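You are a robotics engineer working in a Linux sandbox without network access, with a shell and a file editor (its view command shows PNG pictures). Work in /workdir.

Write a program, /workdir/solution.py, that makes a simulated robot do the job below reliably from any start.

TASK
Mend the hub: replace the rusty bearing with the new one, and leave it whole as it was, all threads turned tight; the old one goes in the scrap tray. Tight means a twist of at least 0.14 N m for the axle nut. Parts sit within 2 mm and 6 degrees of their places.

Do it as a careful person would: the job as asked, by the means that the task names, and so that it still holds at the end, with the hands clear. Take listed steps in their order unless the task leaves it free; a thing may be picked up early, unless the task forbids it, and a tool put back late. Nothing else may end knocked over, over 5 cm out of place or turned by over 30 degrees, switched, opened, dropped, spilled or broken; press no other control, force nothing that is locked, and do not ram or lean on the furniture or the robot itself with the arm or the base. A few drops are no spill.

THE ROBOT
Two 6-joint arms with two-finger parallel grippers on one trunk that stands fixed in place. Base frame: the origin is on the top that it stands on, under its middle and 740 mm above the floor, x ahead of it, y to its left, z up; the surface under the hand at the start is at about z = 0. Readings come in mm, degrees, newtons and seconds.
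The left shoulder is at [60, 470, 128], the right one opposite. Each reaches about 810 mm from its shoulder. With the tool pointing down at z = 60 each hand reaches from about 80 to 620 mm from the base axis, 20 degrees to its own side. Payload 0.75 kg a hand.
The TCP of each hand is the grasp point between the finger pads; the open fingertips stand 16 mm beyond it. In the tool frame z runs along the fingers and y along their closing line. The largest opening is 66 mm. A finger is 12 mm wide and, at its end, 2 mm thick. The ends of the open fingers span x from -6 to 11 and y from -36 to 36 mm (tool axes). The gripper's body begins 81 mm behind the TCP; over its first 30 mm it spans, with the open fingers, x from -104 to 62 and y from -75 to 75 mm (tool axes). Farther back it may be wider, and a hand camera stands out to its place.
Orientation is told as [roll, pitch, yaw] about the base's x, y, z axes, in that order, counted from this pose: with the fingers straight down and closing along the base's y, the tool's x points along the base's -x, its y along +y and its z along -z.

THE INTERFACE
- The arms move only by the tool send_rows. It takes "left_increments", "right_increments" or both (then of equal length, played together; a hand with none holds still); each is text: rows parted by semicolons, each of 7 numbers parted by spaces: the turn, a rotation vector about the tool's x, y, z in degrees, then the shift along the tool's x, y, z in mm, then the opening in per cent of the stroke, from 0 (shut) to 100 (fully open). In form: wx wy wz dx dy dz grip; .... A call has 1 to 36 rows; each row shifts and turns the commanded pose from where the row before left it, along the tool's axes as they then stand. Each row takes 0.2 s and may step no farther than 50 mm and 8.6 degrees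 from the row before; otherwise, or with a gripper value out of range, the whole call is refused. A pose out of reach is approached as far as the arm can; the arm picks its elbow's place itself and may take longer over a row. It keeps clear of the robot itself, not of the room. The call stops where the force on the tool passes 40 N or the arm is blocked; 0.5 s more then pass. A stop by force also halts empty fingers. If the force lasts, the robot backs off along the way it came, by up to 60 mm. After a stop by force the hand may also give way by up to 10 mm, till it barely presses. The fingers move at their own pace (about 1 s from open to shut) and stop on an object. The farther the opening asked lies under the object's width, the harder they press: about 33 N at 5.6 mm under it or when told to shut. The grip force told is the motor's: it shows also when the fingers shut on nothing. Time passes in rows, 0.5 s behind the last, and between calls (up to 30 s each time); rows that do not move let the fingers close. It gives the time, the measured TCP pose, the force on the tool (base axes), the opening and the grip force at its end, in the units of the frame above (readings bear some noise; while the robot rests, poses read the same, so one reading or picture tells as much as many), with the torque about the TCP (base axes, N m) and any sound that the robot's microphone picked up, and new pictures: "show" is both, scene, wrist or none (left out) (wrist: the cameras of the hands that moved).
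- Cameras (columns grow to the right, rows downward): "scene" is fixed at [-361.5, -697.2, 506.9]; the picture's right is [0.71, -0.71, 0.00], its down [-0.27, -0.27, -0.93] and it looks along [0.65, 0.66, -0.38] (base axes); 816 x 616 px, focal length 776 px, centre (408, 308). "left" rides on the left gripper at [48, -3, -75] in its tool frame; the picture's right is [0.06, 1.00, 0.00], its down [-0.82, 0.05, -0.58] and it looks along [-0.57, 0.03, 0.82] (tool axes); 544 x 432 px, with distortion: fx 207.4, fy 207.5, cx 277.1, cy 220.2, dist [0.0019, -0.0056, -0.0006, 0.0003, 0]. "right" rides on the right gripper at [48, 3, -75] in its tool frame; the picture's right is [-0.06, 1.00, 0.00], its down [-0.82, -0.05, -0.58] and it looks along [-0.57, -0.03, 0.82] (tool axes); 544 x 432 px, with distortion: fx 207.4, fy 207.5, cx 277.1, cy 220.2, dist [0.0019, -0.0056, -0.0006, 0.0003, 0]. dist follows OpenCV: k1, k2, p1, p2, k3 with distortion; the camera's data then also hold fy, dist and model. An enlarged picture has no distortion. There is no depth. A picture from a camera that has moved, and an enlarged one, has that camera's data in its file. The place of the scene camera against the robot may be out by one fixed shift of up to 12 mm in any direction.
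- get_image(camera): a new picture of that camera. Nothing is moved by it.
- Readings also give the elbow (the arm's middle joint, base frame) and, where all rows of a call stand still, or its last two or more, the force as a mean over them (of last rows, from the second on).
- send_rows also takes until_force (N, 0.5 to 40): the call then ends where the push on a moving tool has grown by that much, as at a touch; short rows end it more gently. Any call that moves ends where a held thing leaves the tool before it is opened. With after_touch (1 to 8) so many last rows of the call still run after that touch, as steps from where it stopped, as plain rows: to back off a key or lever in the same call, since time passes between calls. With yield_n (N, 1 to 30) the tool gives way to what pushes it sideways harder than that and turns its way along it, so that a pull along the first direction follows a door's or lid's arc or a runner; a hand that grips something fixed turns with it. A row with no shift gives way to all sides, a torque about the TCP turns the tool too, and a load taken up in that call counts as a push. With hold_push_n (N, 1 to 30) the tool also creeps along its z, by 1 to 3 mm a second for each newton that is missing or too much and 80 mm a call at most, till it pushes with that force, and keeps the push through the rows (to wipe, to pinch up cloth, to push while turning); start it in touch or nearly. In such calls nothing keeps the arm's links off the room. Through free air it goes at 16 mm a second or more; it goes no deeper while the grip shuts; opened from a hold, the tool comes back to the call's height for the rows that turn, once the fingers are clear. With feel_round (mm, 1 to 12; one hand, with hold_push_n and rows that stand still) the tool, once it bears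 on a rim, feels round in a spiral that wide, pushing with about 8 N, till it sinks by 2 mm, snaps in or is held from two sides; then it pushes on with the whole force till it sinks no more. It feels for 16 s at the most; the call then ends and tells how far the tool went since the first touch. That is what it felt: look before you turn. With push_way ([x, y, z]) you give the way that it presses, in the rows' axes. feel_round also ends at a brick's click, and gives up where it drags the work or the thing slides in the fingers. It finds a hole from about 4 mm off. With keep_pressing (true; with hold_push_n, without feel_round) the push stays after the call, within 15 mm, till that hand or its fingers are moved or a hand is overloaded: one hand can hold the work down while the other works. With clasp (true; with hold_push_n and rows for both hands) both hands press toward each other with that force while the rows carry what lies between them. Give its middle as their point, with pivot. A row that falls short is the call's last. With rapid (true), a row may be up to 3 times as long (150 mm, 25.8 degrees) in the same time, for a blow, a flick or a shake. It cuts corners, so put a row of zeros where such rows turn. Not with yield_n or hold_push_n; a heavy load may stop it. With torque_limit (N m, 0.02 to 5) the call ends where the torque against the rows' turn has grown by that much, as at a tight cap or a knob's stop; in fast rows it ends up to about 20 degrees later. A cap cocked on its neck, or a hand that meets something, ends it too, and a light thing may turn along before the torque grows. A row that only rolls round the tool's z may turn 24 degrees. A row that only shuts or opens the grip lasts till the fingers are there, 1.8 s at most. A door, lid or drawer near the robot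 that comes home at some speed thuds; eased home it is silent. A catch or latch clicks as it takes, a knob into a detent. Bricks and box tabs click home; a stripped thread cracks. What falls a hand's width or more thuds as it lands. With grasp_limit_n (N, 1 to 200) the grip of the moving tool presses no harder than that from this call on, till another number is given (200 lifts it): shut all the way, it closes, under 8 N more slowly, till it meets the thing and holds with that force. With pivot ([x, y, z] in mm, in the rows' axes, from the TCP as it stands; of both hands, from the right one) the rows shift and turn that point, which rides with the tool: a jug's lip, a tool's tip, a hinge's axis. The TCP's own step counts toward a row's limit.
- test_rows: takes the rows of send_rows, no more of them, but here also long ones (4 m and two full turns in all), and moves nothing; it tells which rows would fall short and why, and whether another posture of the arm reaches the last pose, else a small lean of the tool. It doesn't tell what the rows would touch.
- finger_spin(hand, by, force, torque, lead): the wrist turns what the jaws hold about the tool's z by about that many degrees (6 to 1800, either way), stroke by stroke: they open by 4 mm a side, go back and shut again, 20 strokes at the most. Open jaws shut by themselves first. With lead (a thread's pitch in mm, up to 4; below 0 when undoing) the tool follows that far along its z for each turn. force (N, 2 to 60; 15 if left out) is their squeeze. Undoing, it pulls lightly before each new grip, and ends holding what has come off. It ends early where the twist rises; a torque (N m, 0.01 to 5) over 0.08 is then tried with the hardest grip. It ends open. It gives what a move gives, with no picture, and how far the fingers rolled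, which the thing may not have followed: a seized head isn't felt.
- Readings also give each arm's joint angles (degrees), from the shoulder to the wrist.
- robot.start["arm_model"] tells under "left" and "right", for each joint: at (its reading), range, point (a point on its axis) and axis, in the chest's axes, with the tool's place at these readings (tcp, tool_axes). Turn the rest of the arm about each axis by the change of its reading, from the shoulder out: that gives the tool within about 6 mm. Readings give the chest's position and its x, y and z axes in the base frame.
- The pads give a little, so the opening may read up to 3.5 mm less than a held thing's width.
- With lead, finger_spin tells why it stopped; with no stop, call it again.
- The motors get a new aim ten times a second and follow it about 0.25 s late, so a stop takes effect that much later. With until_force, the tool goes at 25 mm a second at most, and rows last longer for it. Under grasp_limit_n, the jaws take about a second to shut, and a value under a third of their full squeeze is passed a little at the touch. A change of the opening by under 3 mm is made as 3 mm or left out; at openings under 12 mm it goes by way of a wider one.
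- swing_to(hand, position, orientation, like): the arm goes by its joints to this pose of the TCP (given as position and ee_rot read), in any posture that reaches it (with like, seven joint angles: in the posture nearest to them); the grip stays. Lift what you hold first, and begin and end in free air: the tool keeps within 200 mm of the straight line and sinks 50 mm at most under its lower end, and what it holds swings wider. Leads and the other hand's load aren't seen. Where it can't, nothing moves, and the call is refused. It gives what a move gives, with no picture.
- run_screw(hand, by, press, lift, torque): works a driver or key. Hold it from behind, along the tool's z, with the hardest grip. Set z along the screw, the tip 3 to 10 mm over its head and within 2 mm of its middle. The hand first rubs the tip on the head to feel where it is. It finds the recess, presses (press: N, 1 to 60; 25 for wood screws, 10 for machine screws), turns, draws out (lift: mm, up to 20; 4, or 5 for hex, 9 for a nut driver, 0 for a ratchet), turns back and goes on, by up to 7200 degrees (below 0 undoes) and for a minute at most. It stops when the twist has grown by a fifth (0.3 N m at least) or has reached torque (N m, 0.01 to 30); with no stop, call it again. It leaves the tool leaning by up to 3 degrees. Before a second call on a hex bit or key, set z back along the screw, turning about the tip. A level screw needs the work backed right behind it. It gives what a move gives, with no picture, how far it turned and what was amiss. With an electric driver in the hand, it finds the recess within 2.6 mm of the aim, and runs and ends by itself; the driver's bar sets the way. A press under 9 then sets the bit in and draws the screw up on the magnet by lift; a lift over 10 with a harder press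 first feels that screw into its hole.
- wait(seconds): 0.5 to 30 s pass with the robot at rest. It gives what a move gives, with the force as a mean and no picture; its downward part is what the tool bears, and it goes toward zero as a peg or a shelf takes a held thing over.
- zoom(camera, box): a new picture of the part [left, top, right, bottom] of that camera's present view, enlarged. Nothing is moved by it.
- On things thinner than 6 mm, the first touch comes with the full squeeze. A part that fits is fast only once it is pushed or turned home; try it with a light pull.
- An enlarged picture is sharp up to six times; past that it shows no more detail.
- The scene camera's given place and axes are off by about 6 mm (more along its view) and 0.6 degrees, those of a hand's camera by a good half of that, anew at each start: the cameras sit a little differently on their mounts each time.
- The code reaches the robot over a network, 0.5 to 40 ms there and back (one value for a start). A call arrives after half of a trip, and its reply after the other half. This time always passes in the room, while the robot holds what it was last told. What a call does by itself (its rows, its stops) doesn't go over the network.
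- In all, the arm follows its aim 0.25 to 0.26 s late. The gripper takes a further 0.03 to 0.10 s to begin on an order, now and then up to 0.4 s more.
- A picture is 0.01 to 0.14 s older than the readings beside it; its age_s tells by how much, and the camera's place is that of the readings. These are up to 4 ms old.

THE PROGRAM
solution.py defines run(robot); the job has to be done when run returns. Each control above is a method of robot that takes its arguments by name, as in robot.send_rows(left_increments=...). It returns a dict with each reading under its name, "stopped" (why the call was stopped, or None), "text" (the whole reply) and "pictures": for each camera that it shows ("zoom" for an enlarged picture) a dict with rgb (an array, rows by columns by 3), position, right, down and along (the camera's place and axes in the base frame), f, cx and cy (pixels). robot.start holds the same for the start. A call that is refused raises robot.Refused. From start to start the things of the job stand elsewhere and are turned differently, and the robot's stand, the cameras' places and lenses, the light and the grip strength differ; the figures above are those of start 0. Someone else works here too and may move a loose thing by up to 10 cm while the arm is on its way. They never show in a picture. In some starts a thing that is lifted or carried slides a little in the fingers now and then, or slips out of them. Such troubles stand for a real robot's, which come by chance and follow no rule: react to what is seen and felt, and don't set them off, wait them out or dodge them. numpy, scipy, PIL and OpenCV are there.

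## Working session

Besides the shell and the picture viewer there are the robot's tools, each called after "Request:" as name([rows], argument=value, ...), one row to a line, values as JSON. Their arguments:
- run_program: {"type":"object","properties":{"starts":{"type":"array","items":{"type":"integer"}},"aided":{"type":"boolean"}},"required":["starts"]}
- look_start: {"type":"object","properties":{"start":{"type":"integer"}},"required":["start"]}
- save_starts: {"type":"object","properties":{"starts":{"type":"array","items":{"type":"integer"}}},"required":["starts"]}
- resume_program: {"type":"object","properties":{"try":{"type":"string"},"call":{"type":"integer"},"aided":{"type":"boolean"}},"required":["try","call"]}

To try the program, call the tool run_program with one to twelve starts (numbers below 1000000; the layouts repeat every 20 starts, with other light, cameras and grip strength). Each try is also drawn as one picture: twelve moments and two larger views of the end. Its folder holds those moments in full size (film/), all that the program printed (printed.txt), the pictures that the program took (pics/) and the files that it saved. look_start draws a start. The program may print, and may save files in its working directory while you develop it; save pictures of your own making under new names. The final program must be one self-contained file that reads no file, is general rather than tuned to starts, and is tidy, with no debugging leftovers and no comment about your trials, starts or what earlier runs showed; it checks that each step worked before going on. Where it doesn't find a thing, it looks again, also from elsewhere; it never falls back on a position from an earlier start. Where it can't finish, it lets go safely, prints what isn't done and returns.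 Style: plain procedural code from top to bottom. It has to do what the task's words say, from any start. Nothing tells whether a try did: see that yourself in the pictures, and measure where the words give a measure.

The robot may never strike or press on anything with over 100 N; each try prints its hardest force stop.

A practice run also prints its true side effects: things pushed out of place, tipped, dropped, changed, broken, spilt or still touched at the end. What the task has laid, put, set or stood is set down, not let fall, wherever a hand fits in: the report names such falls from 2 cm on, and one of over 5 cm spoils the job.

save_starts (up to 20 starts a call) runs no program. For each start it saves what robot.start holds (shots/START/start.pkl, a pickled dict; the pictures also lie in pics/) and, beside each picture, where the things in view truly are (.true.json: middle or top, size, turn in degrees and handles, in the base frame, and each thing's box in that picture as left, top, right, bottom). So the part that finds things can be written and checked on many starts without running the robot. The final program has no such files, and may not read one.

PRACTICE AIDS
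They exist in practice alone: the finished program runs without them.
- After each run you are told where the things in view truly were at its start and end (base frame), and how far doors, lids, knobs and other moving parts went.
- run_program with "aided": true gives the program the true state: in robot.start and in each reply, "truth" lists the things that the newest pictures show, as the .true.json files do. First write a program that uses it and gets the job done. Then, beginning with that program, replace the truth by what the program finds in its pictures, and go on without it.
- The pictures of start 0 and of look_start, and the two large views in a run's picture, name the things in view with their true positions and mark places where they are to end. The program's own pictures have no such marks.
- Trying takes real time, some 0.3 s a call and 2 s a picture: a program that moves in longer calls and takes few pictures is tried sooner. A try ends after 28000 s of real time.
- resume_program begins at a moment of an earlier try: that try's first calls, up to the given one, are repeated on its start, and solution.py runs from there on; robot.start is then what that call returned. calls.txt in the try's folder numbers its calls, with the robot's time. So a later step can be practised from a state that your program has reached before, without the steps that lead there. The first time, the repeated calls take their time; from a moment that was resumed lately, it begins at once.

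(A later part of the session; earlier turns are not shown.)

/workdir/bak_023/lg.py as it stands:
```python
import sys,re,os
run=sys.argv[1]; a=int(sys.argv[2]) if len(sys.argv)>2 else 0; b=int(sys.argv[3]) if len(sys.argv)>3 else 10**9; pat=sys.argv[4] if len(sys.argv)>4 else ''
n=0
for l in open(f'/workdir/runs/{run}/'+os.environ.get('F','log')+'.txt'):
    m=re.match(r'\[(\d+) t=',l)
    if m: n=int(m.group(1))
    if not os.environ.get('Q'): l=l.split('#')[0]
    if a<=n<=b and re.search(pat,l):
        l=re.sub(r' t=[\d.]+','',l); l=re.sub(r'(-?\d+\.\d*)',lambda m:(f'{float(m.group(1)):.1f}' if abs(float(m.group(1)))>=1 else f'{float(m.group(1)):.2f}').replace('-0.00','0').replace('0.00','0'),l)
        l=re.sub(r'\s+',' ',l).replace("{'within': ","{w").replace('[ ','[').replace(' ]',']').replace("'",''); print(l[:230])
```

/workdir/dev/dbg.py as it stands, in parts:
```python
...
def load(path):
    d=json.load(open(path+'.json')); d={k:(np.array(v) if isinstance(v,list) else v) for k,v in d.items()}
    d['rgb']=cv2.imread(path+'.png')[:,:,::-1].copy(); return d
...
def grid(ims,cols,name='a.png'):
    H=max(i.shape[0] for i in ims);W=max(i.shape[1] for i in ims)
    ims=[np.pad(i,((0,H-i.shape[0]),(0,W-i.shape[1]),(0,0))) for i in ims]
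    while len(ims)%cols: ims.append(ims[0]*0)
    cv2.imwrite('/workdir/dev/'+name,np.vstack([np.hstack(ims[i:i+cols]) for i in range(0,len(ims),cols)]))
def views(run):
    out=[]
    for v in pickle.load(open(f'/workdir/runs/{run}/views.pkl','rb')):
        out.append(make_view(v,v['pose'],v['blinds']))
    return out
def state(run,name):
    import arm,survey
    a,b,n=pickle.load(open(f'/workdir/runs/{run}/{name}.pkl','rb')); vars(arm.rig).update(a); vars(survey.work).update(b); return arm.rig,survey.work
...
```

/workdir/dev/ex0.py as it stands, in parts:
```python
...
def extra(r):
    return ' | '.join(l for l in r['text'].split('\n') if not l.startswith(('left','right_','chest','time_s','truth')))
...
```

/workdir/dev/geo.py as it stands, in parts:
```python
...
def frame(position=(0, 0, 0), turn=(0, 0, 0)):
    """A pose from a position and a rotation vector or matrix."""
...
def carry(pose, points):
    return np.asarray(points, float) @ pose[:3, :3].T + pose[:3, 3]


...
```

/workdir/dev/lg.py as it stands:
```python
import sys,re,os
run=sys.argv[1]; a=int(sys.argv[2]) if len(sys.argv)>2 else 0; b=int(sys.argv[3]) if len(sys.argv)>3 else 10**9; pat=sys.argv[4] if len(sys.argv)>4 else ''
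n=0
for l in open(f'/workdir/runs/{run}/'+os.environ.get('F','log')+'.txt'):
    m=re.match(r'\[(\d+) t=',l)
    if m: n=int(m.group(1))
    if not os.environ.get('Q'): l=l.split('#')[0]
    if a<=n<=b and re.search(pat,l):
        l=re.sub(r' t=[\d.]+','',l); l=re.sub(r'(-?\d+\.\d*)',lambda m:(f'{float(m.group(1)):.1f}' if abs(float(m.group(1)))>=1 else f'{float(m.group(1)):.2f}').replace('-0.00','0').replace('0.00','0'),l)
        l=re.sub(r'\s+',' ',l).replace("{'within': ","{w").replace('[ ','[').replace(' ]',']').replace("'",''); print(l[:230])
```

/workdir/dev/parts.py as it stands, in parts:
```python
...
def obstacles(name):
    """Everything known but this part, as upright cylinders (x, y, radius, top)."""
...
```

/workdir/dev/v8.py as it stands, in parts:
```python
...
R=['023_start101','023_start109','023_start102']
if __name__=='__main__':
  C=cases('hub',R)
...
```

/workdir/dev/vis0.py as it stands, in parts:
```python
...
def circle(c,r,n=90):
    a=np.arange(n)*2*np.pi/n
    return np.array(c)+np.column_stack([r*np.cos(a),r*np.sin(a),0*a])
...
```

```bash
cd /workdir/dev; python - <<'EOF'
import re,glob
from collections import defaultdict
D=defaultdict(list)
for f in sorted(glob.glob('../runs/024*/log.txt')):
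    for l in open(f):
        m=re.search(r'creep \(\[(.*?)\]\) (\{.*?\}) -> (\w+) .* F \[(.*?)\]',l)
        if m: D[m.group(2),m.group(3)].append(round(float(m.group(4).split(',')[2])))
for k,v in D.items(): print(k,sorted(v))
EOF
python lg.py 024_start210 700 722 | grep -v view| cut -c1-200;  python lg.py 024_start212 425 452 | grep -v view| cut -c1-200; F=steps python lg.py 024_start212 650 661 | cut -c1-130; python lg.py 024_start212 655 661
```

```text
("{'stride': 6, 'give': 5, 'free': 3}", 'True') [2, 3, 3, 3, 3, 3, 3, 3, 3, 3, 3, 3, 3, 3, 3, 3, 3, 3, 3, 3, 3, 3, 3, 3, 4, 4, 4, 4, 4, 4, 4, 4, 4, 4, 4, 4, 4, 4, 4, 4, 4, 4, 4, 4, 4, 4, 4, 4, 4, 4, 4, 4, 4, 4, 4, 4, 4, 4, 4, 4, 4, 4, 4, 4, 4, 4, 4, 4, 4, 4, 4, 4, 4, 4, 4, 4, 4, 4, 4, 4, 4, 4, 4, 4, 4, 4, 4, 4, 4, 4, 4, 4, 4, 4, 4, 5, 5, 5, 5, 5, 5, 5]
("{'give': 12, 'free': 2.5, 'twist': 0}", 'True') [-6, -6, -6, -6, -6, -5, -5, -4]
("{'stride': 2, 'give': 2.5}", 'False') [2, 6, 6, 7, 7, 8, 8, 9, 9, 9, 9, 9, 10, 10, 11, 11, 11, 12, 12, 12, 12, 13, 14, 14, 14, 15, 15, 15, 15, 15, 16, 17, 17, 18, 18, 18, 19, 20, 20, 21, 23, 24]
("{'stride': 2, 'give': 3}", 'False') [-26, -25, -23, -23, -21, -21, -20, -20, -20, -20, -20, -20, -19, -19, -18, -18, -18, -18, -18, -17, -17, -17, -17, -17, -16, -16, -16, -15, -14, -14, -14, -12]
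("{'stride': 2, 'give': 3}", 'True') [-6, -6, -6, -6, -6, -6, -6, -5]
("{'give': 6, 'free': 2.5, 'twist': 0}", 'True') [-7, -7, -6, -6, -6, -6, -6, -6, -6, -6, -6, -6, -5, -5, -5, -5, -4, -2]
("{'give': 6, 'free': 2.5, 'twist': 20}", 'True') [-10, -10, -6, -6, -6, -6, -6, -5, -5, -5, -5, -5, -4, -4, -4, -4, -4, -3]
("{'give': 12, 'free': 12, 'twist': 0}", 'True') [-13, -13, -13, -13, -13, -12, -12, -11]
("{'stride': 2, 'give': 5}", 'False') [8, 9, 10, 11, 14, 16, 17, 22]
("{'stride': 1.5, 'give': 2}", 'False') [0, 5, 6, 8, 8, 10, 11, 11, 11, 12, 12, 14, 14, 15, 16, 17, 21, 22]
("{'give': 3.5, 'twist': 20}", 'False') [1, 2, 4, 5, 6, 6, 7, 7, 7, 8, 8, 9, 9, 9, 9, 9, 9, 9, 10, 10, 10, 10, 10, 11, 11, 14]
("{'give': 6.5, 'twist': 0}", 'False') [8, 10, 11, 11, 12, 13, 14, 15]
("{'give': 3.5, 'twist': 0}", 'False') [12, 13, 14, 15, 16, 16, 16, 20]
("{'give': 3.5, 'twist': 6}", 'False') [7, 8, 8, 8, 9, 10, 11, 11]
("{'give': 6, 'free': 2.5, 'twist': 20}", 'False') [-11, -10]
[700] move ([183.0 -100.7 118.5 0 0 31.7]) {w0.70} -> 1 | tool [182.4 -101.0 119.1 0.01 0.09 31.7] gap 42.0 F [-1.4, -3.0, -1.9] 
[701] set_grip (0) -> None | tool [182.3 -101.4 119.2 0.17 0.20 31.6] gap 26.0 F [0.60, -1.0, 0.80] 
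[702] roll (299.5, 1.2, 12) {torque_limit: 0.20} -> None | tool [182.6 -101.8 117.9 0.08 0.26 92.8] gap 26.0 F [1.2, -0.10, 0.90] 
[704] set_grip (42) -> None | tool [182.2 -100.9 117.8 0.21 0.07 92.8] gap 42.0 F [0.30, 1.8, 0.80] 
[705] roll (-300.0) {pace: 24} -> None | tool [182.7 -101.2 117.9 0.03 0.11 32.0] gap 42.0 F [-0.60, -0.80, -0.30] 
[707] move ([183.0 -100.7 117.2 0 0 32.0]) {w0.70} -> 1 | tool [183.1 -100.3 118.0 -0.01 -0.18 32.0] gap 42.0 F [0.70, 0.50, 0.40] 
[708] set_grip (0) -> None | tool [183.4 -100.9 117.9 0.01 -0.03 32.1] gap 26.0 F [1.0, -1.3, 0.60] 
[713] STOPPED stopped in row 22 (right hand): the held thing left the tool; the commanded pose is now the measured one 
[713] roll (300.0, 1.2, 1.5) RAISED it slipped out of the fingers /axle 175 -100 105 t0 y-33 
[713] screw_down () RAISED it slipped out of the fingers /axle 175 -100 105 t0 y-33 
[713] PRINT axle nut: it slipped out of the fingers /axle 175 -100 105 t0 y-33 
[715] move ([161.4 -91.7 155.0 2.0 -1.3 147.5]) {w8} -> 0 | tool [159.0 -91.3 154.3 2.5 -2.3 147.6] gap 0 F [1.8, -0.20, -4.3] 
[716] set_grip (66) -> None | tool [158.8 -90.5 156.2 2.5 -2.4 147.6] gap 66.0 F [0.20, 0.80, -3.7] 
[716] get_clear (axle nut) -> [183.0 -100.7 99.0] 
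[717] roll (-107.8) -> None | tool [158.8 -90.0 156.6 2.5 -2.6 -105.3] gap 66.0 F [-0.20, 1.6, -4.1] 
[718] move ([183.0 -100.7 190.0 0 0 -108.5], 6) -> 0 | tool [178.7 -98.6 190.0 1.0 -0.30 -108.0] gap 66.0 F [-1.2, 0.40, -6.0] 
[719] locate (axle nut, {}, ([183.0 -100.7 98.0 0 0 -1.4], [183.0 -100.7 101.2 0 0 -1.4], [183.0 -100.7 104.4 0 0 -1.4], [183.0 -100.7 107.6 0 0 -1.4], [183.0 -100.7 110.8 0 0 -1.4]), 2, (1, 1, 1.5, 3
[719] locate (axle nut, {}, [8], 25, (4, 4, 2, 6, 6, 6), (., ., ., ., .)) -> ([192.6 -115.1 63.1 0.38 -0.76 -28.6], 0.56, 0.45) 
[719] seek_on_stand (axle nut) -> True 
[719] find (axle nut, [183.0 -100.7 99.0]) -> None 
[719] choose_grip (axle nut) -> (55.3, 66) 
[721] move ([183.2 -101.5 151.1 0 0 -124.7], 2.0) -> 1 | tool [181.8 -101.5 151.7 0.15 -0.13 -124.8] gap 66.0 F [2.5, 9.2, 0.20] 
[722] locate (axle nut, {}, ([183.1 -101.5 97.7 1.4 -0.14 -4.7]), 8, (3, 3, 0.40, 0.80, 0.80, 3), (., ., ., ., .)) -> ([183.3 -100.5 98.3 1.0 -0.06 -4.4], 0.99, 5.1) 
[722] measure (axle nut, 8) -> True 
[425] move ([201.0 14.9 92.1 0.19 -0.05 -106.5]) {w8} -> 0 | tool [201.3 14.6 90.4 0.26 -0.27 -106.6] gap 53.9 F [0.40, 0.40, -5.8] 
[426] set_grip (66) -> None | tool [201.1 14.6 92.4 0.24 -0.37 -106.6] gap 65.8 F [1.9, 6.5, -2.5] 
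[427] locate (rusty bearing, {}, ([200.3 12.9 4.0 0 0 0]), 15, (3, 3, 1.5, 3.0, 3.0, 3), (.)) -> ([201.1 13.1 3.1 -0.14 -0.84 -0.10], 0.72, 3.6) 
[427] measure (rusty bearing, 15) {rise: 1.5} -> True 
[427] scrap (rusty bearing) -> None 
[427] KEPT s6 
[427] choose_grip (new bearing) -> (179.2, 66) 
[428] move ([201.1 14.6 155.0 0.24 -0.37 -106.6]) {w6} -> 0 | tool [201.5 15.1 154.9 0.20 -0.35 -106.6] gap 65.8 F [-0.70, 0.60, -5.1] 
[429] roll (-121.1) -> None | tool [201.7 14.1 161.7 0.15 -0.85 14.0] gap 65.8 F [1.0, 1.2, -3.9] 
[431] move ([233.8 -187.5 155.0 0 0 -0.79]) {w6} -> 1 | tool [233.4 -188.4 152.1 0.18 0.39 -1.2] gap 65.8 F [0.70, -0.10, 3.9] 
[432] move ([233.8 -187.5 80.7 0 0 -0.79], 2.0) -> 0 | tool [232.8 -188.1 81.1 0.29 0.30 -0.79] gap 65.8 F [0.30, 0.90, 3.2] 
[433] locate (new bearing, {}, ([241.9 -187.6 22.2 54.5 -0.75 -90.7]), 8, (3, 3, 0.40, 0.80, 0.80, 3), (., ., ., ., .)) -> ([235.1 -187.9 22.2 54.5 -1.6 -91.6], 0.23, -2.2) 
[433] measure (new bearing, 8) -> False 
[433] grab (new bearing) RAISED it is not where it was /new b -8 -349 8 t0 y-22 
[433] PRINT new bearing: it is not where it was /new b -8 -349 8 t0 y-22 
[435] set_grip (66) -> None | tool [232.1 -188.4 80.4 0.39 0.31 -0.80] gap 65.8 F [-0.60, -0.70, -2.1] 
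[436] move ([232.1 -188.4 155.0 0.39 0.31 -0.80]) {w8} -> 0 | tool [232.1 -189.0 154.7 0.29 0.08 -0.74] gap 65.8 F [-0.40, 1.1, -4.3] 
[437] set_grip (66) -> None | tool [231.9 -189.1 155.2 0.29 0.08 -0.74] gap 65.8 F [0.70, 0.70, -5.9] 
[437] get_clear (new bearing) -> [241.9 -187.6 22.2] 
[438] roll (120.7) -> None | tool [231.8 -188.6 157.1 0.08 -0.43 -120.8] gap 65.8 F [3.2, 3.2, -0.80] 
[439] move ([241.9 -187.6 190.0 0 0 -122.8], 6) -> 0 | tool [242.3 -188.0 186.7 0.47 0.39 -122.5] gap 65.8 F [-5.3, -5.7, -3.8] 
[440] locate (new bearing, {}, [22], 2, (1, 1, 1.5, 3, 3, 3), (.)) -> ([176.0 -194.9 44.5 -1.0 -2.5 1.2], 0.37, -0.84) 
[440] locate (new bearing, {}, [12], 25, (4, 4, 2, 6, 6, 6), (.)) -> ([182.1 -193.8 25.2 -0.45 -0.63 0], 0.41, -0.25) 
[440] seek_on_stand (new bearing) -> False 
[441] strangers . -> ([392.0 -143.7 0]) 
[442] move ([392.0 -143.7 155.0 0 0 -135.5], 6) -> 0 | tool [390.0 -144.1 156.8 -0.03 -0.12 -135.4] gap 65.8 F [-8.6, -7.8, -3.6] 
[443] locate (new bearing, {}, [14], 25, (4, 4, 2, 6, 6, 6), (.)) -> ([394.5 -140.3 22.1 -21.3 53.0 22.0], 0.61, 1.5) 
[443] locate (dust cap, {}, ([392.0 -143.7 0 0 0 0]), 25, (4, 4, 2, 6, 6, 6), (.)) -> ([403.4 -118.2 -0.06 3.3 -1.9 -0.24], 0.09, -5.4) 
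[443] locate (axle nut, {}, ([392.0 -143.7 0 0 0 0]), 25, (4, 4, 2, 6, 6, 6), ()) -> ([394.5 -155.2 0.04 2.0 -3.9 2.1], 0.11, -3.2) 
[443] locate (washer, {}, ([392.0 -143.7 0 0 0 0]), 25, (4, 4, 2, 6, 6, 6), (.)) -> ([392.4 -158.8 0.40 -0.15 -0.41 -0.02], 0.16, -2.9) 
[443] locate (outer bearing, {}, ([392.0 -143.7 0 0 0 0]), 25, (4, 4, 2, 6, 6, 6), (.)) -> ([393.2 -159.8 0.18 -2.8 -3.7 -0.18], 0.17, -3.2) 
[443] locate (hub, {}, ([392.0 -143.7 0 0 0 0]), 25, (4, 4, 2, 6, 6, 6), (.)) -> ([418.9 -144.6 -0.62 -2.7 -4.5 15.5], 0.09, -6.6) 
[443] identify (new bearing, [392.0 -143.7 0]) -> True 
[443] find (new bearing, [241.9 -187.6 22.2]) -> None 
[443] choose_grip (new bearing) -> (-68.1, 66) 
[444] roll (111.7) -> None | tool [392.7 -143.9 156.2 0.09 -0.18 113.6] gap 65.8 F [-6.1, -5.0, -2.0] 
[446] move ([397.6 -148.1 83.3 0 0 111.9], 2.0) -> 1 | tool [396.3 -147.0 81.4 0.27 -0.09 111.7] gap 65.8 F [-2.7, -0.10, 4.9] 
[447] locate (new bearing, {}, ([394.5 -140.3 22.1 -21.3 53.0 22.0]), 8, (3, 3, 0.40, 0.80, 0.80, 3), (.)) -> ([402.7 -139.7 22.1 -20.9 53.2 21.5], 0.11, -3.1) 
[447] measure (new bearing, 8) -> False 
[447] grab (new bearing) RAISED it is not where it was /new b -8 -349 8 t0 y-22 
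[447] PRINT new bearing: it is not where it was /new b -8 -349 8 t0 y-22 
[449] set_grip (66) -> None | tool [395.9 -148.1 80.1 0.56 0.27 111.5] gap 65.8 F [-2.8, -2.4, 0.10] 
[450] move ([395.9 -148.1 155.0 0.56 0.27 111.5]) {w8} -> 0 | tool [395.6 -148.6 150.9 1.1 0.72 111.5] gap 65.8 F [0.90, 0.80, -5.0] 
[451] set_grip (66) -> None | tool [395.9 -148.7 151.7 1.1 0.72 111.5] gap 65.8 F [0.60, 0.40, -4.7] 
[451] get_clear (new bearing) -> [394.5 -140.3 22.1] 
[452] roll (-112.2) -> None | tool [395.9 -148.3 152.4 1.1 0.63 -137.2] gap 65.8 F [2.4, 2.6, -2.7] 
[651] 4 [173.1 -192.3 131.6 0.45 0.36 -112.2] gap 35.6 F [0.50, 0.20, -0.10] Tz -0.09 /thrus 175 -199 116 t0 y-98 
[652] 4 [174.6 -194.3 128.2 0.76 1.3 -112.5] gap 35.6 F [0.50, -0.80, -2.5] Tz 0.05 /thrus 176 -201 112 t1 y-99 
[653] 4 [173.8 -193.6 130.3 0.51 0.86 -112.3] gap 35.6 F [-1.9, -4.3, -1.7] Tz 0 /thrus 175 -200 114 t1 y-98 
[654] 4 [173.7 -194.1 128.9 0.70 1.4 -112.3] gap 35.6 F [-1.8, -4.7, -2.8] Tz 0.05 /thrus 175 -201 113 t1 y-98 
[655] 5 [174.3 -192.6 126.8 0.62 1.3 -111.6] gap 35.6 F [0.80, -1.2, 3.1] Tz 0.13 /thrus 176 -199 111 t1 y-98 
[656] 5 [173.9 -193.0 123.8 0.61 1.3 -111.5] gap 35.6 F [-0.70, -0.80, 2.0] Tz 0.15 /thrus 175 -200 108 t1 y-98 
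[657] 5 [173.6 -193.2 121.5 0.50 1.3 -111.7] gap 35.6 F [0.10, -0.50, 1.4] Tz 0.14 /thrus 175 -200 106 t1 y-98 
[658] 5 [173.8 -193.1 118.8 0.50 1.4 -111.3] gap 35.6 F [0.50, 0.60, 2.5] Tz 0.14 /thrus 175 -200 103 t1 y-97 
[659] 5 [173.5 -192.8 116.0 0.59 1.3 -111.4] gap 35.6 F [-0.30, -1.1, 1.2] Tz 0.16 /thrus 175 -200 100 t1 y-97 
[661] 1 [173.8 -192.4 115.9 0.36 0.59 -105.9] gap 15.4 F [4.1, 5.8, 1.9] Tz -0.03 /thrus 176 -200 96 t0 y-100 
[660] STOPPED stopped in row 5 (right hand): the held thing left the tool; the commanded pose is now the measured one 
[660] creep ([173.6 -193.6 96.9 0.67 1.2 -112.3]) RAISED it slipped out of the fingers /thrus 176 -200 96 t0 y-100 
[660] lower_on (washer) RAISED it slipped out of the fingers /thrus 176 -200 96 t0 y-100 
[660] PRINT washer: it slipped out of the fingers /thrus 176 -200 96 t0 y-100 
```

```bash
cd /workdir/dev; F=steps python lg.py 024_start210 706 745 | cut -c1-130; python lg.py 024_start210 722 760 'roll|screw|measure ' | cut -c1-160; grep -h "identify" -B7 ../runs/024*/log.txt | grep "locate (new bearing, {}, \[14\]" | sed 's/.*->//' | cut -c1-120
```

```text
[706] 4 [183.8 -99.1 117.8 -0.25 -0.47 32.5] gap 42.0 F [2.5, 4.6, 0.40] Tz 0.05 /axle 175 -100 106 t0 y-175 
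[707] 4 [183.1 -100.3 118.0 -0.01 -0.18 32.0] gap 42.0 F [0.70, 0.50, 0.40] Tz 0.01 /axle 175 -100 106 t0 y-175 
[708] 1 [183.4 -100.9 117.9 0.01 -0.03 32.1] gap 26.0 F [1.0, -1.3, 0.60] Tz -0.13 /axle 175 -100 106 t0 y-175 
[714] 1 [161.4 -91.7 118.1 2.0 -1.3 147.5] gap 0 F [1.9, 5.4, 1.3] Tz -0.04 /axle 175 -100 105 t0 y-33 
[715] 2 [159.0 -91.3 154.3 2.5 -2.3 147.6] gap 0 F [1.8, -0.20, -4.3] Tz 0.07 /axle 175 -100 105 t0 y-33 
[716] 1 [158.8 -90.5 156.2 2.5 -2.4 147.6] gap 66.0 F [0.20, 0.80, -3.7] Tz 0.11 /axle 175 -100 105 t0 y-33 
[717] 6 [158.8 -90.0 156.6 2.5 -2.6 -105.3] gap 66.0 F [-0.20, 1.6, -4.1] Tz -0.13 /axle 175 -100 105 t0 y-33 
[718] 2 [178.7 -98.6 190.0 1.0 -0.30 -108.0] gap 66.0 F [-1.2, 0.40, -6.0] Tz 0.13 /axle 175 -100 105 t0 y-33 
[720] 3 [183.3 -100.7 148.8 -0.03 0.35 -124.5] gap 66.0 F [-0.20, 0.90, 3.3] Tz 0.11 /axle 175 -100 105 t0 y-33 
[721] 1 [181.8 -101.5 151.7 0.15 -0.13 -124.8] gap 66.0 F [2.5, 9.2, 0.20] Tz 0.04 /axle 175 -100 105 t0 y-33 
[723] 1 [182.7 -100.5 139.9 0.05 -0.17 -124.7] gap 66.0 F [-0.20, 1.6, 3.9] Tz -0.11 /axle 175 -100 105 t0 y-33 
[724] 1 [182.6 -100.0 135.2 0.01 -0.27 -124.7] gap 66.0 F [-0.80, 1.4, 3.8] Tz -0.06 /axle 175 -100 105 t0 y-33 
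[725] 1 [182.8 -100.4 129.9 0.21 0.24 -124.3] gap 66.0 F [0.60, 1.7, 3.3] Tz -0.11 /axle 175 -100 105 t0 y-33 
[726] 1 [183.2 -100.4 125.6 0.04 0.10 -124.3] gap 66.0 F [-0.20, 2.0, 3.7] Tz -0.13 /axle 175 -100 105 t0 y-33 
[727] 1 [183.3 -100.2 120.2 -0.03 0.15 -124.2] gap 66.0 F [0.40, 2.0, 3.5] Tz -0.15 /axle 175 -100 105 t0 y-33 
[729] 4 [183.4 -99.6 115.7 -0.03 -0.09 -124.4] gap 66.0 F [2.9, 7.7, 0.60] Tz 0.10 /axle 175 -100 105 t0 y-33 
[730] 4 [183.4 -99.7 119.3 -0.21 -0.58 -124.5] gap 66.0 F [1.0, 4.8, 1.4] Tz -0.02 /axle 175 -100 105 t0 y-33 
[731] 4 [183.6 -100.7 117.8 -0.26 -0.08 -124.4] gap 66.0 F [-1.5, -0.80, -0.10] Tz -0.04 /axle 175 -100 105 t0 y-33 
[732] 4 [183.8 -100.5 117.0 -0.21 0.01 -124.4] gap 66.0 F [-0.70, 0.60, 0.30] Tz -0.04 /axle 175 -100 105 t0 y-33 
[733] 1 [183.4 -100.4 117.0 -0.12 -0.04 -124.4] gap 26.0 F [-0.30, 2.8, 0.80] Tz -0.07 /axle 175 -100 105 t0 y-33 
[734] 1 [183.4 -100.3 117.0 -0.17 -0.13 -124.4] gap 26.0 F [0.20, 3.5, 0] Tz -0.07 /axle 175 -100 105 t0 y-33 
[735] 1 [183.5 -100.4 117.0 -0.12 -0.04 -124.4] gap 42.0 F [-1.0, 0.10, -0.10] Tz -0.09 /axle 175 -100 105 t0 y-33 
[736] 5 [183.7 -100.2 116.9 -0.12 -0.09 -5.2] gap 42.0 F [0.20, 2.5, 0.90] Tz -0.14 /axle 175 -100 105 t0 y-33 
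[737] 4 [182.3 -100.6 117.0 0.28 0.01 -5.1] gap 42.0 F [-1.0, -2.7, -0.90] Tz 0.03 /axle 175 -100 105 t0 y-33 
[738] 4 [183.8 -100.8 117.0 -0.12 0.02 -5.0] gap 42.0 F [0.40, -1.2, -0.90] Tz 0.11 /axle 175 -100 105 t0 y-33 
[739] 1 [183.8 -101.3 116.9 -0.11 0.12 -5.0] gap 26.0 F [-1.3, -0.10, 0.40] Tz -0.06 /axle 175 -100 105 t0 y-33 
[740] 176 [183.8 -101.2 117.0 -0.16 0.16 -6.2] gap 26.0 F [-1.6, -2.8, -0.40] Tz -0.30 /axle 175 -100 105 t0 y-33 
[741] 1 [183.8 -101.2 117.0 -0.16 0.16 -6.2] gap 26.0 F [-0.10, -3.5, -0.40] Tz 0.01 /axle 175 -100 105 t0 y-33 
[742] 1 [183.8 -101.2 117.0 -0.16 0.16 -6.2] gap 26.0 F [0.50, -2.1, -0.90] Tz -0.03 /axle 175 -100 105 t0 y-33 
[743] 1 [183.8 -101.2 117.0 -0.16 0.15 -6.2] gap 26.0 F [0, -3.4, -0.80] Tz 0.22 /axle 175 -100 105 t0 y-33 
[744] 1 [183.8 -101.2 117.0 -0.16 0.15 -6.2] gap 26.0 F [2.1, 1.8, 0.60] Tz 0.50 /axle 175 -100 105 t0 y-33 
[745] 1 [183.8 -101.2 117.0 -0.16 0.16 -6.2] gap 26.0 F [0.10, 4.1, 1.3] Tz -0.14 /axle 175 -100 105 t0 y-33 
[722] measure (axle nut, 8) -> True 
[728] measure (axle nut, 3) -> True 
[736] roll (-120.0) {pace: 24} -> None | tool [183.7 -100.2 116.9 -0.12 -0.09 -5.2] gap 42.0 F [0.20, 2.5, 0.90] 
[740] roll (262.8, 1.1, 1.5) {torque_limit: 0.20} -> stopped in row 3 (right hand): the torque grew by the amount asked; the commanded pose is | tool [183.8 -10
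[741] roll (0.40) -> None | tool [183.8 -101.2 117.0 -0.16 0.16 -6.2] gap 26.0 F [-0.10, -3.5, -0.40] 
[742] roll (0.40) -> None | tool [183.8 -101.2 117.0 -0.16 0.16 -6.2] gap 26.0 F [0.50, -2.1, -0.90] 
[743] roll (0.40) -> None | tool [183.8 -101.2 117.0 -0.16 0.15 -6.2] gap 26.0 F [0, -3.4, -0.80] 
[744] roll (0.40) -> None | tool [183.8 -101.2 117.0 -0.16 0.15 -6.2] gap 26.0 F [2.1, 1.8, 0.60] 
[744] screw_down () -> None 
[747] roll (102.4) -> None | tool [184.5 -100.9 116.9 -0.23 0 -107.5] gap 66.0 F [1.0, 6.1, 0.90] 
[749] measure (axle nut, 3) {rise: 1.5} -> True 
[753] measure (dust cap, 8) -> True 
 ([ 138.71 -225.03    0.02    0.6    -2.47   -1.42], 0.75, 4.04)
 ([  71.18 -320.87   -0.41    1.61   -0.46    1.84], 0.71, 3.55)
 ([  21.77 -237.54   -0.42    1.28   -1.3    -2.75], 0.63, 2.44)
 ([  20.96 -236.17   -0.12    1.3    -1.62    0.74], 0.63, 2.41)
 ([ 215.72 -210.24   -1.06    0.18   -1.77    1.39], 0.83, 5.13)
 ([  74.21 -327.53   -0.87    1.56   -0.63   -3.8 ], 0.70, 3.44)
 ([  61.62 -109.86   -0.08    1.44   -2.09   -2.04], 0.74, 3.92)
 ([  34.59 -276.91   22.32   48.71   28.12  -60.  ], 0.00, -3.37)
 ([  30.04 -209.4    22.32   48.71   28.12  -60.  ], 0.00, -3.37)
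 ([  63.37 -152.41    0.17    1.38   -1.97   -1.74], 0.62, 2.30)
 ([ 191.42 -290.98    0.8     1.05   -1.49   -0.91], 0.76, 4.19)
 ([ 241.88 -187.57   22.22   54.45   -0.75  -90.73], 0.95, 2.37)
 ([ 394.46 -140.27   22.09  -21.32   52.97   22.03], 0.61, 1.50)
 ([ -10.63 -344.4    -0.15    2.03   -0.73    0.02], 0.73, 3.79)
```

```bash
cd /workdir/dev; python - <<'EOF'
import pickle,numpy as np
V=pickle.load(open('../runs/024_start205/views.pkl','rb'))
last=None
for v in V:
    t=v['truth'].get('leaflet')
    if t and t['centre']!=last: print(v['call'],t['centre'],t['yaw'],np.round(v['tool'][:3,3])); last=t['centre']
print(t)
EOF
python lg.py 024_start205 0 9999 'checked_spot|KEPT'
```

```text
2 [434.0, -36.0, 133.0] -100.0 [ 149. -292.  268.]
221 [437.0, -36.0, 133.0] -99.0 [ 271. -279.   37.]
{'name': 'leaflet', 'centre': [437.0, -36.0, 133.0], 'size': [420.0, 193.0, 265.0], 'yaw': -99.0, 'tilt': 0, 'foot_top_z': [0.0, 265.0]}
[32] KEPT s0 
[34] checked_spot (dust cap) -> [126.0 -236.0 0] 
[79] KEPT s1 
[82] checked_spot (axle nut) -> [198.0 -287.0 0] 
[182] KEPT s2 
[185] checked_spot (washer) -> [270.0 -281.0 0] 
[221] KEPT s3 
[224] checked_spot (outer bearing) -> [54.0 -272.0 0] 
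[268] KEPT s4 
[272] checked_spot (hub) -> [12.0 -155.0 0] 
[336] KEPT s5 
[410] KEPT s6 
[472] KEPT s7 
[529] KEPT s8 
[572] KEPT s9 
[602] KEPT s10 
[698] KEPT s11 
[751] KEPT s12 
```

```bash
cd /workdir/dev; cat > maps.py <<'EOF'
from dbg import *
from job import *
import sys
def px(p): return (int((260-p[1])/3*2),int((CELLS[-1,0,0]-p[0])/3*2))
def show(run,s='s5',extra=None):
    r,w=state(run,s)
    im=np.zeros(w.bare.shape+(3,),np.uint8); im[w.bare]=(120,170,200)
    if extra: extra(im)
    im=cv2.resize(im[::-1,::-1],None,fx=2,fy=2,interpolation=0)
    for t in obstacles(None): cv2.circle(im,px(t),int(t[2]/1.5),(0,255,0),1)
    for t in w.tall: cv2.circle(im,px(t),2,(0,0,255),-1)
    t=pickle.load(open(f'../runs/{run}/views.pkl','rb'))[1]['truth'].get('leaflet')
    if t:
        P=carry(frame(t['centre'],(0,0,t['yaw'])),[(a*210,b*96,0) for a,b in ((1,1),(1,-1),(-1,-1),(-1,1))])
        cv2.polylines(im,[np.array([px(p) for p in P])],True,(255,0,255),1)
    cv2.putText(im,run,(4,16),0,.5,(255,255,255),1)
    return im
if __name__=='__main__': grid([show('024_start'+k) for k in sys.argv[1:]],3)
EOF
python maps.py 200 204 205 208 210 212
```

```text
(no output)
```

View /workdir/dev/a.png

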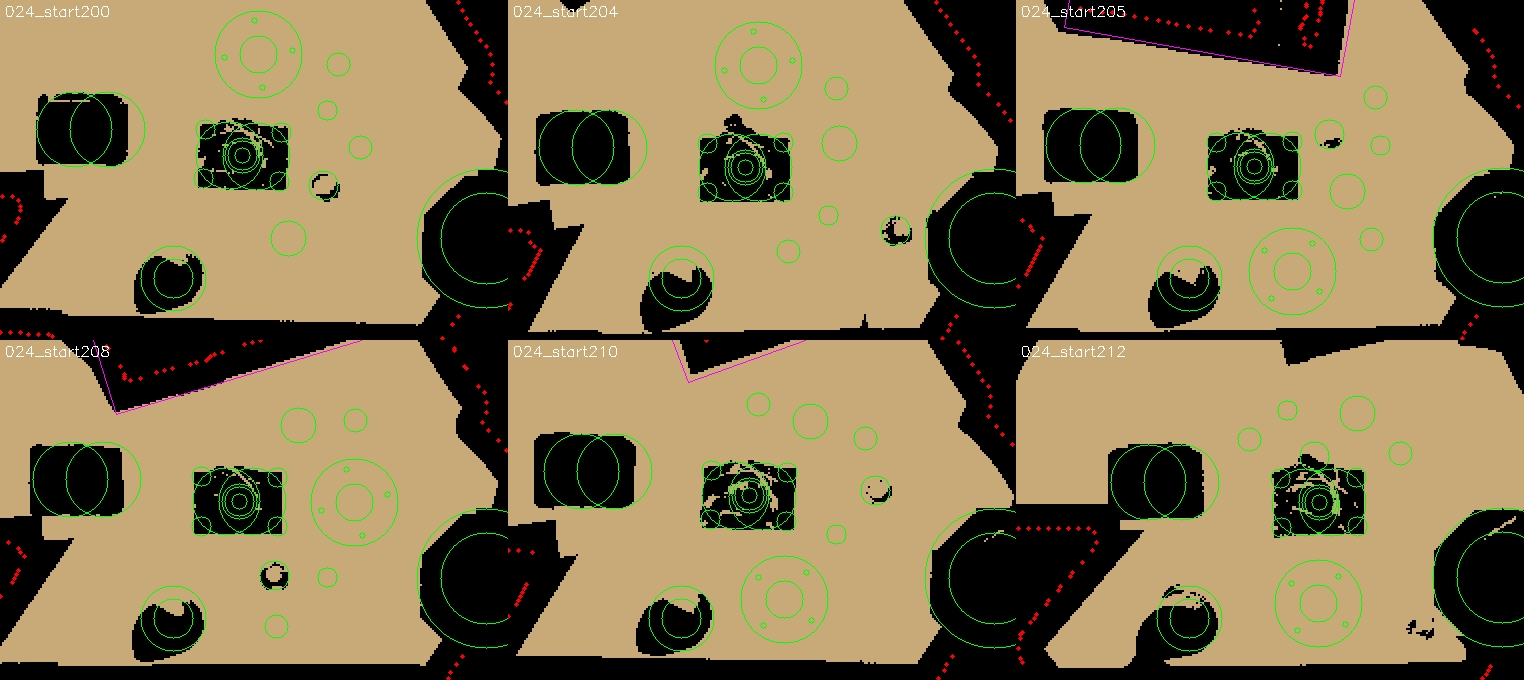

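```bash
cd /workdir/dev; python - <<'EOF'
import pickle,numpy as np
for k in (200,204,206,207,210,212):
    V=pickle.load(open(f'../runs/024_start{k}/views.pkl','rb'))
    S=[pickle.load(open(f'../runs/024_start{k}/s{j}.pkl','rb'))[2] for j in range(13)]
    o=[]
    for s in S:
        v=[v for v in V if v['call']<=s][-1]; o.append(int(v['truth']['trailer hub']['yaw']))
    print(k,o)
EOF
python lg.py 024_start204 0 9999 'lower_on|measure_held' | cut -c1-100; F=steps python lg.py 024_start204 745 790 | cut -c1-130 | awk 'NR%4==0'
```

```text
200 [-90, -90, -90, -90, -90, -126, -126, -126, -90, -94, -94, -94, -95]
204 [-90, -90, -90, -90, -90, -127, -127, -127, -90, -80, -79, -79, -78]
206 [-90, -90, -90, -90, -90, -133, -133, -133, -90, -94, -93, -93, -91]
207 [-90, -90, -90, -90, -90, -135, -135, -135, -90, -98, -96, -96, -97]
210 [-90, -90, -90, -90, -95, -83, -83, -83, -90, -79, -80, -80, -75]
212 [-90, -90, -90, -90, -90, -83, -83, -83, -90, -84, -84, -84, -83]
[70] measure_held (dust cap) -> None 
[172] measure_held (axle nut) -> None 
[214] measure_held (washer) -> None 
[269] measure_held (outer bearing) -> None 
[335] measure_held (hub) -> None 
[412] measure_held (rusty bearing) -> None 
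[450] measure_held (new bearing) -> None 
[452] measure_held (new bearing) -> None 
[484] lower_on (new bearing) -> 14.1 
[511] measure_held (new bearing) -> None 
[550] measure_held (new bearing) -> None 
[552] measure_held (new bearing) -> None 
[587] lower_on (new bearing) -> 9.1 
[617] measure_held (new bearing) -> None 
[656] measure_held (new bearing) -> None 
[658] measure_held (new bearing) -> None 
[696] lower_on (new bearing) -> 0.14 
[731] measure_held (hub) -> None 
[733] measure_held (hub) -> None 
[767] lower_on (hub) -> 0.17 
[788] measure_held (outer bearing) -> None 
[791] measure_held (outer bearing) -> None 
[813] lower_on (outer bearing) -> -1.1 
[836] measure_held (washer) -> None 
[839] measure_held (washer) -> None 
[853] lower_on (washer) -> -0.40 
[875] measure_held (axle nut) -> None 
[879] measure_held (axle nut) -> None 
[893] lower_on (axle nut) -> 1.1 
[981] measure_held (dust cap) -> None 
[984] measure_held (dust cap) -> None 
[1005] lower_on (dust cap) -> 0.72 
[748] 1 [165.9 -93.5 125.9 0.35 0.88 -89.5] gap 56.9 F [0.20, 0.40, -1.0] Tz 0.03 /trail 175 -98 108 t0 y-90 
[752] 1 [165.7 -95.1 114.3 0.24 0.78 -89.6] gap 56.9 F [1.6, 2.8, -1.1] Tz -0.01 /trail 175 -100 97 t0 y-90 
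[756] 1 [165.8 -95.6 106.2 0.13 0.58 -89.6] gap 56.9 F [0.20, 0.60, -0.40] Tz 0.03 /trail 175 -100 89 t0 y-90 
[760] 1 [165.7 -95.5 96.3 0.11 0.68 -89.6] gap 56.9 F [0.60, 0.10, -1.2] Tz 0.07 /trail 175 -100 79 t0 y-90 
[764] 1 [166.0 -95.0 86.9 0.10 0.59 -89.7] gap 56.9 F [-0.70, 0, -1.1] Tz -0.03 /trail 175 -100 69 t0 y-90 
[768] 1 [166.2 -95.2 84.7 -0.12 0.78 -89.7] gap 56.9 F [0.80, 0.90, -9.4] Tz 0.04 /trail 175 -100 67 t0 y-90 
[773] 1 [283.2 -232.1 152.0 0.46 0.53 -133.7] gap 65.9 F [1.9, -1.2, 4.1] Tz 0.05 /small 290 -237 8 t0 y-119 
[778] 1 [285.4 -231.3 44.4 0.09 -0.22 -133.5] gap 65.9 F [-0.60, 1.0, 2.3] Tz -0.06 /small 290 -237 8 t0 y-119 
[783] 4 [284.3 -232.9 25.8 0.01 0.25 -133.6] gap 65.9 F [-1.5, -3.3, -2.6] Tz 0.02 /small 290 -237 8 t0 y-119 
[787] 1 [286.1 -229.2 52.5 -0.37 -0.62 -133.4] gap 36.0 F [-0.80, 0.70, -5.8] Tz -0.04 /small 291 -235 33 t1 y-119 
```

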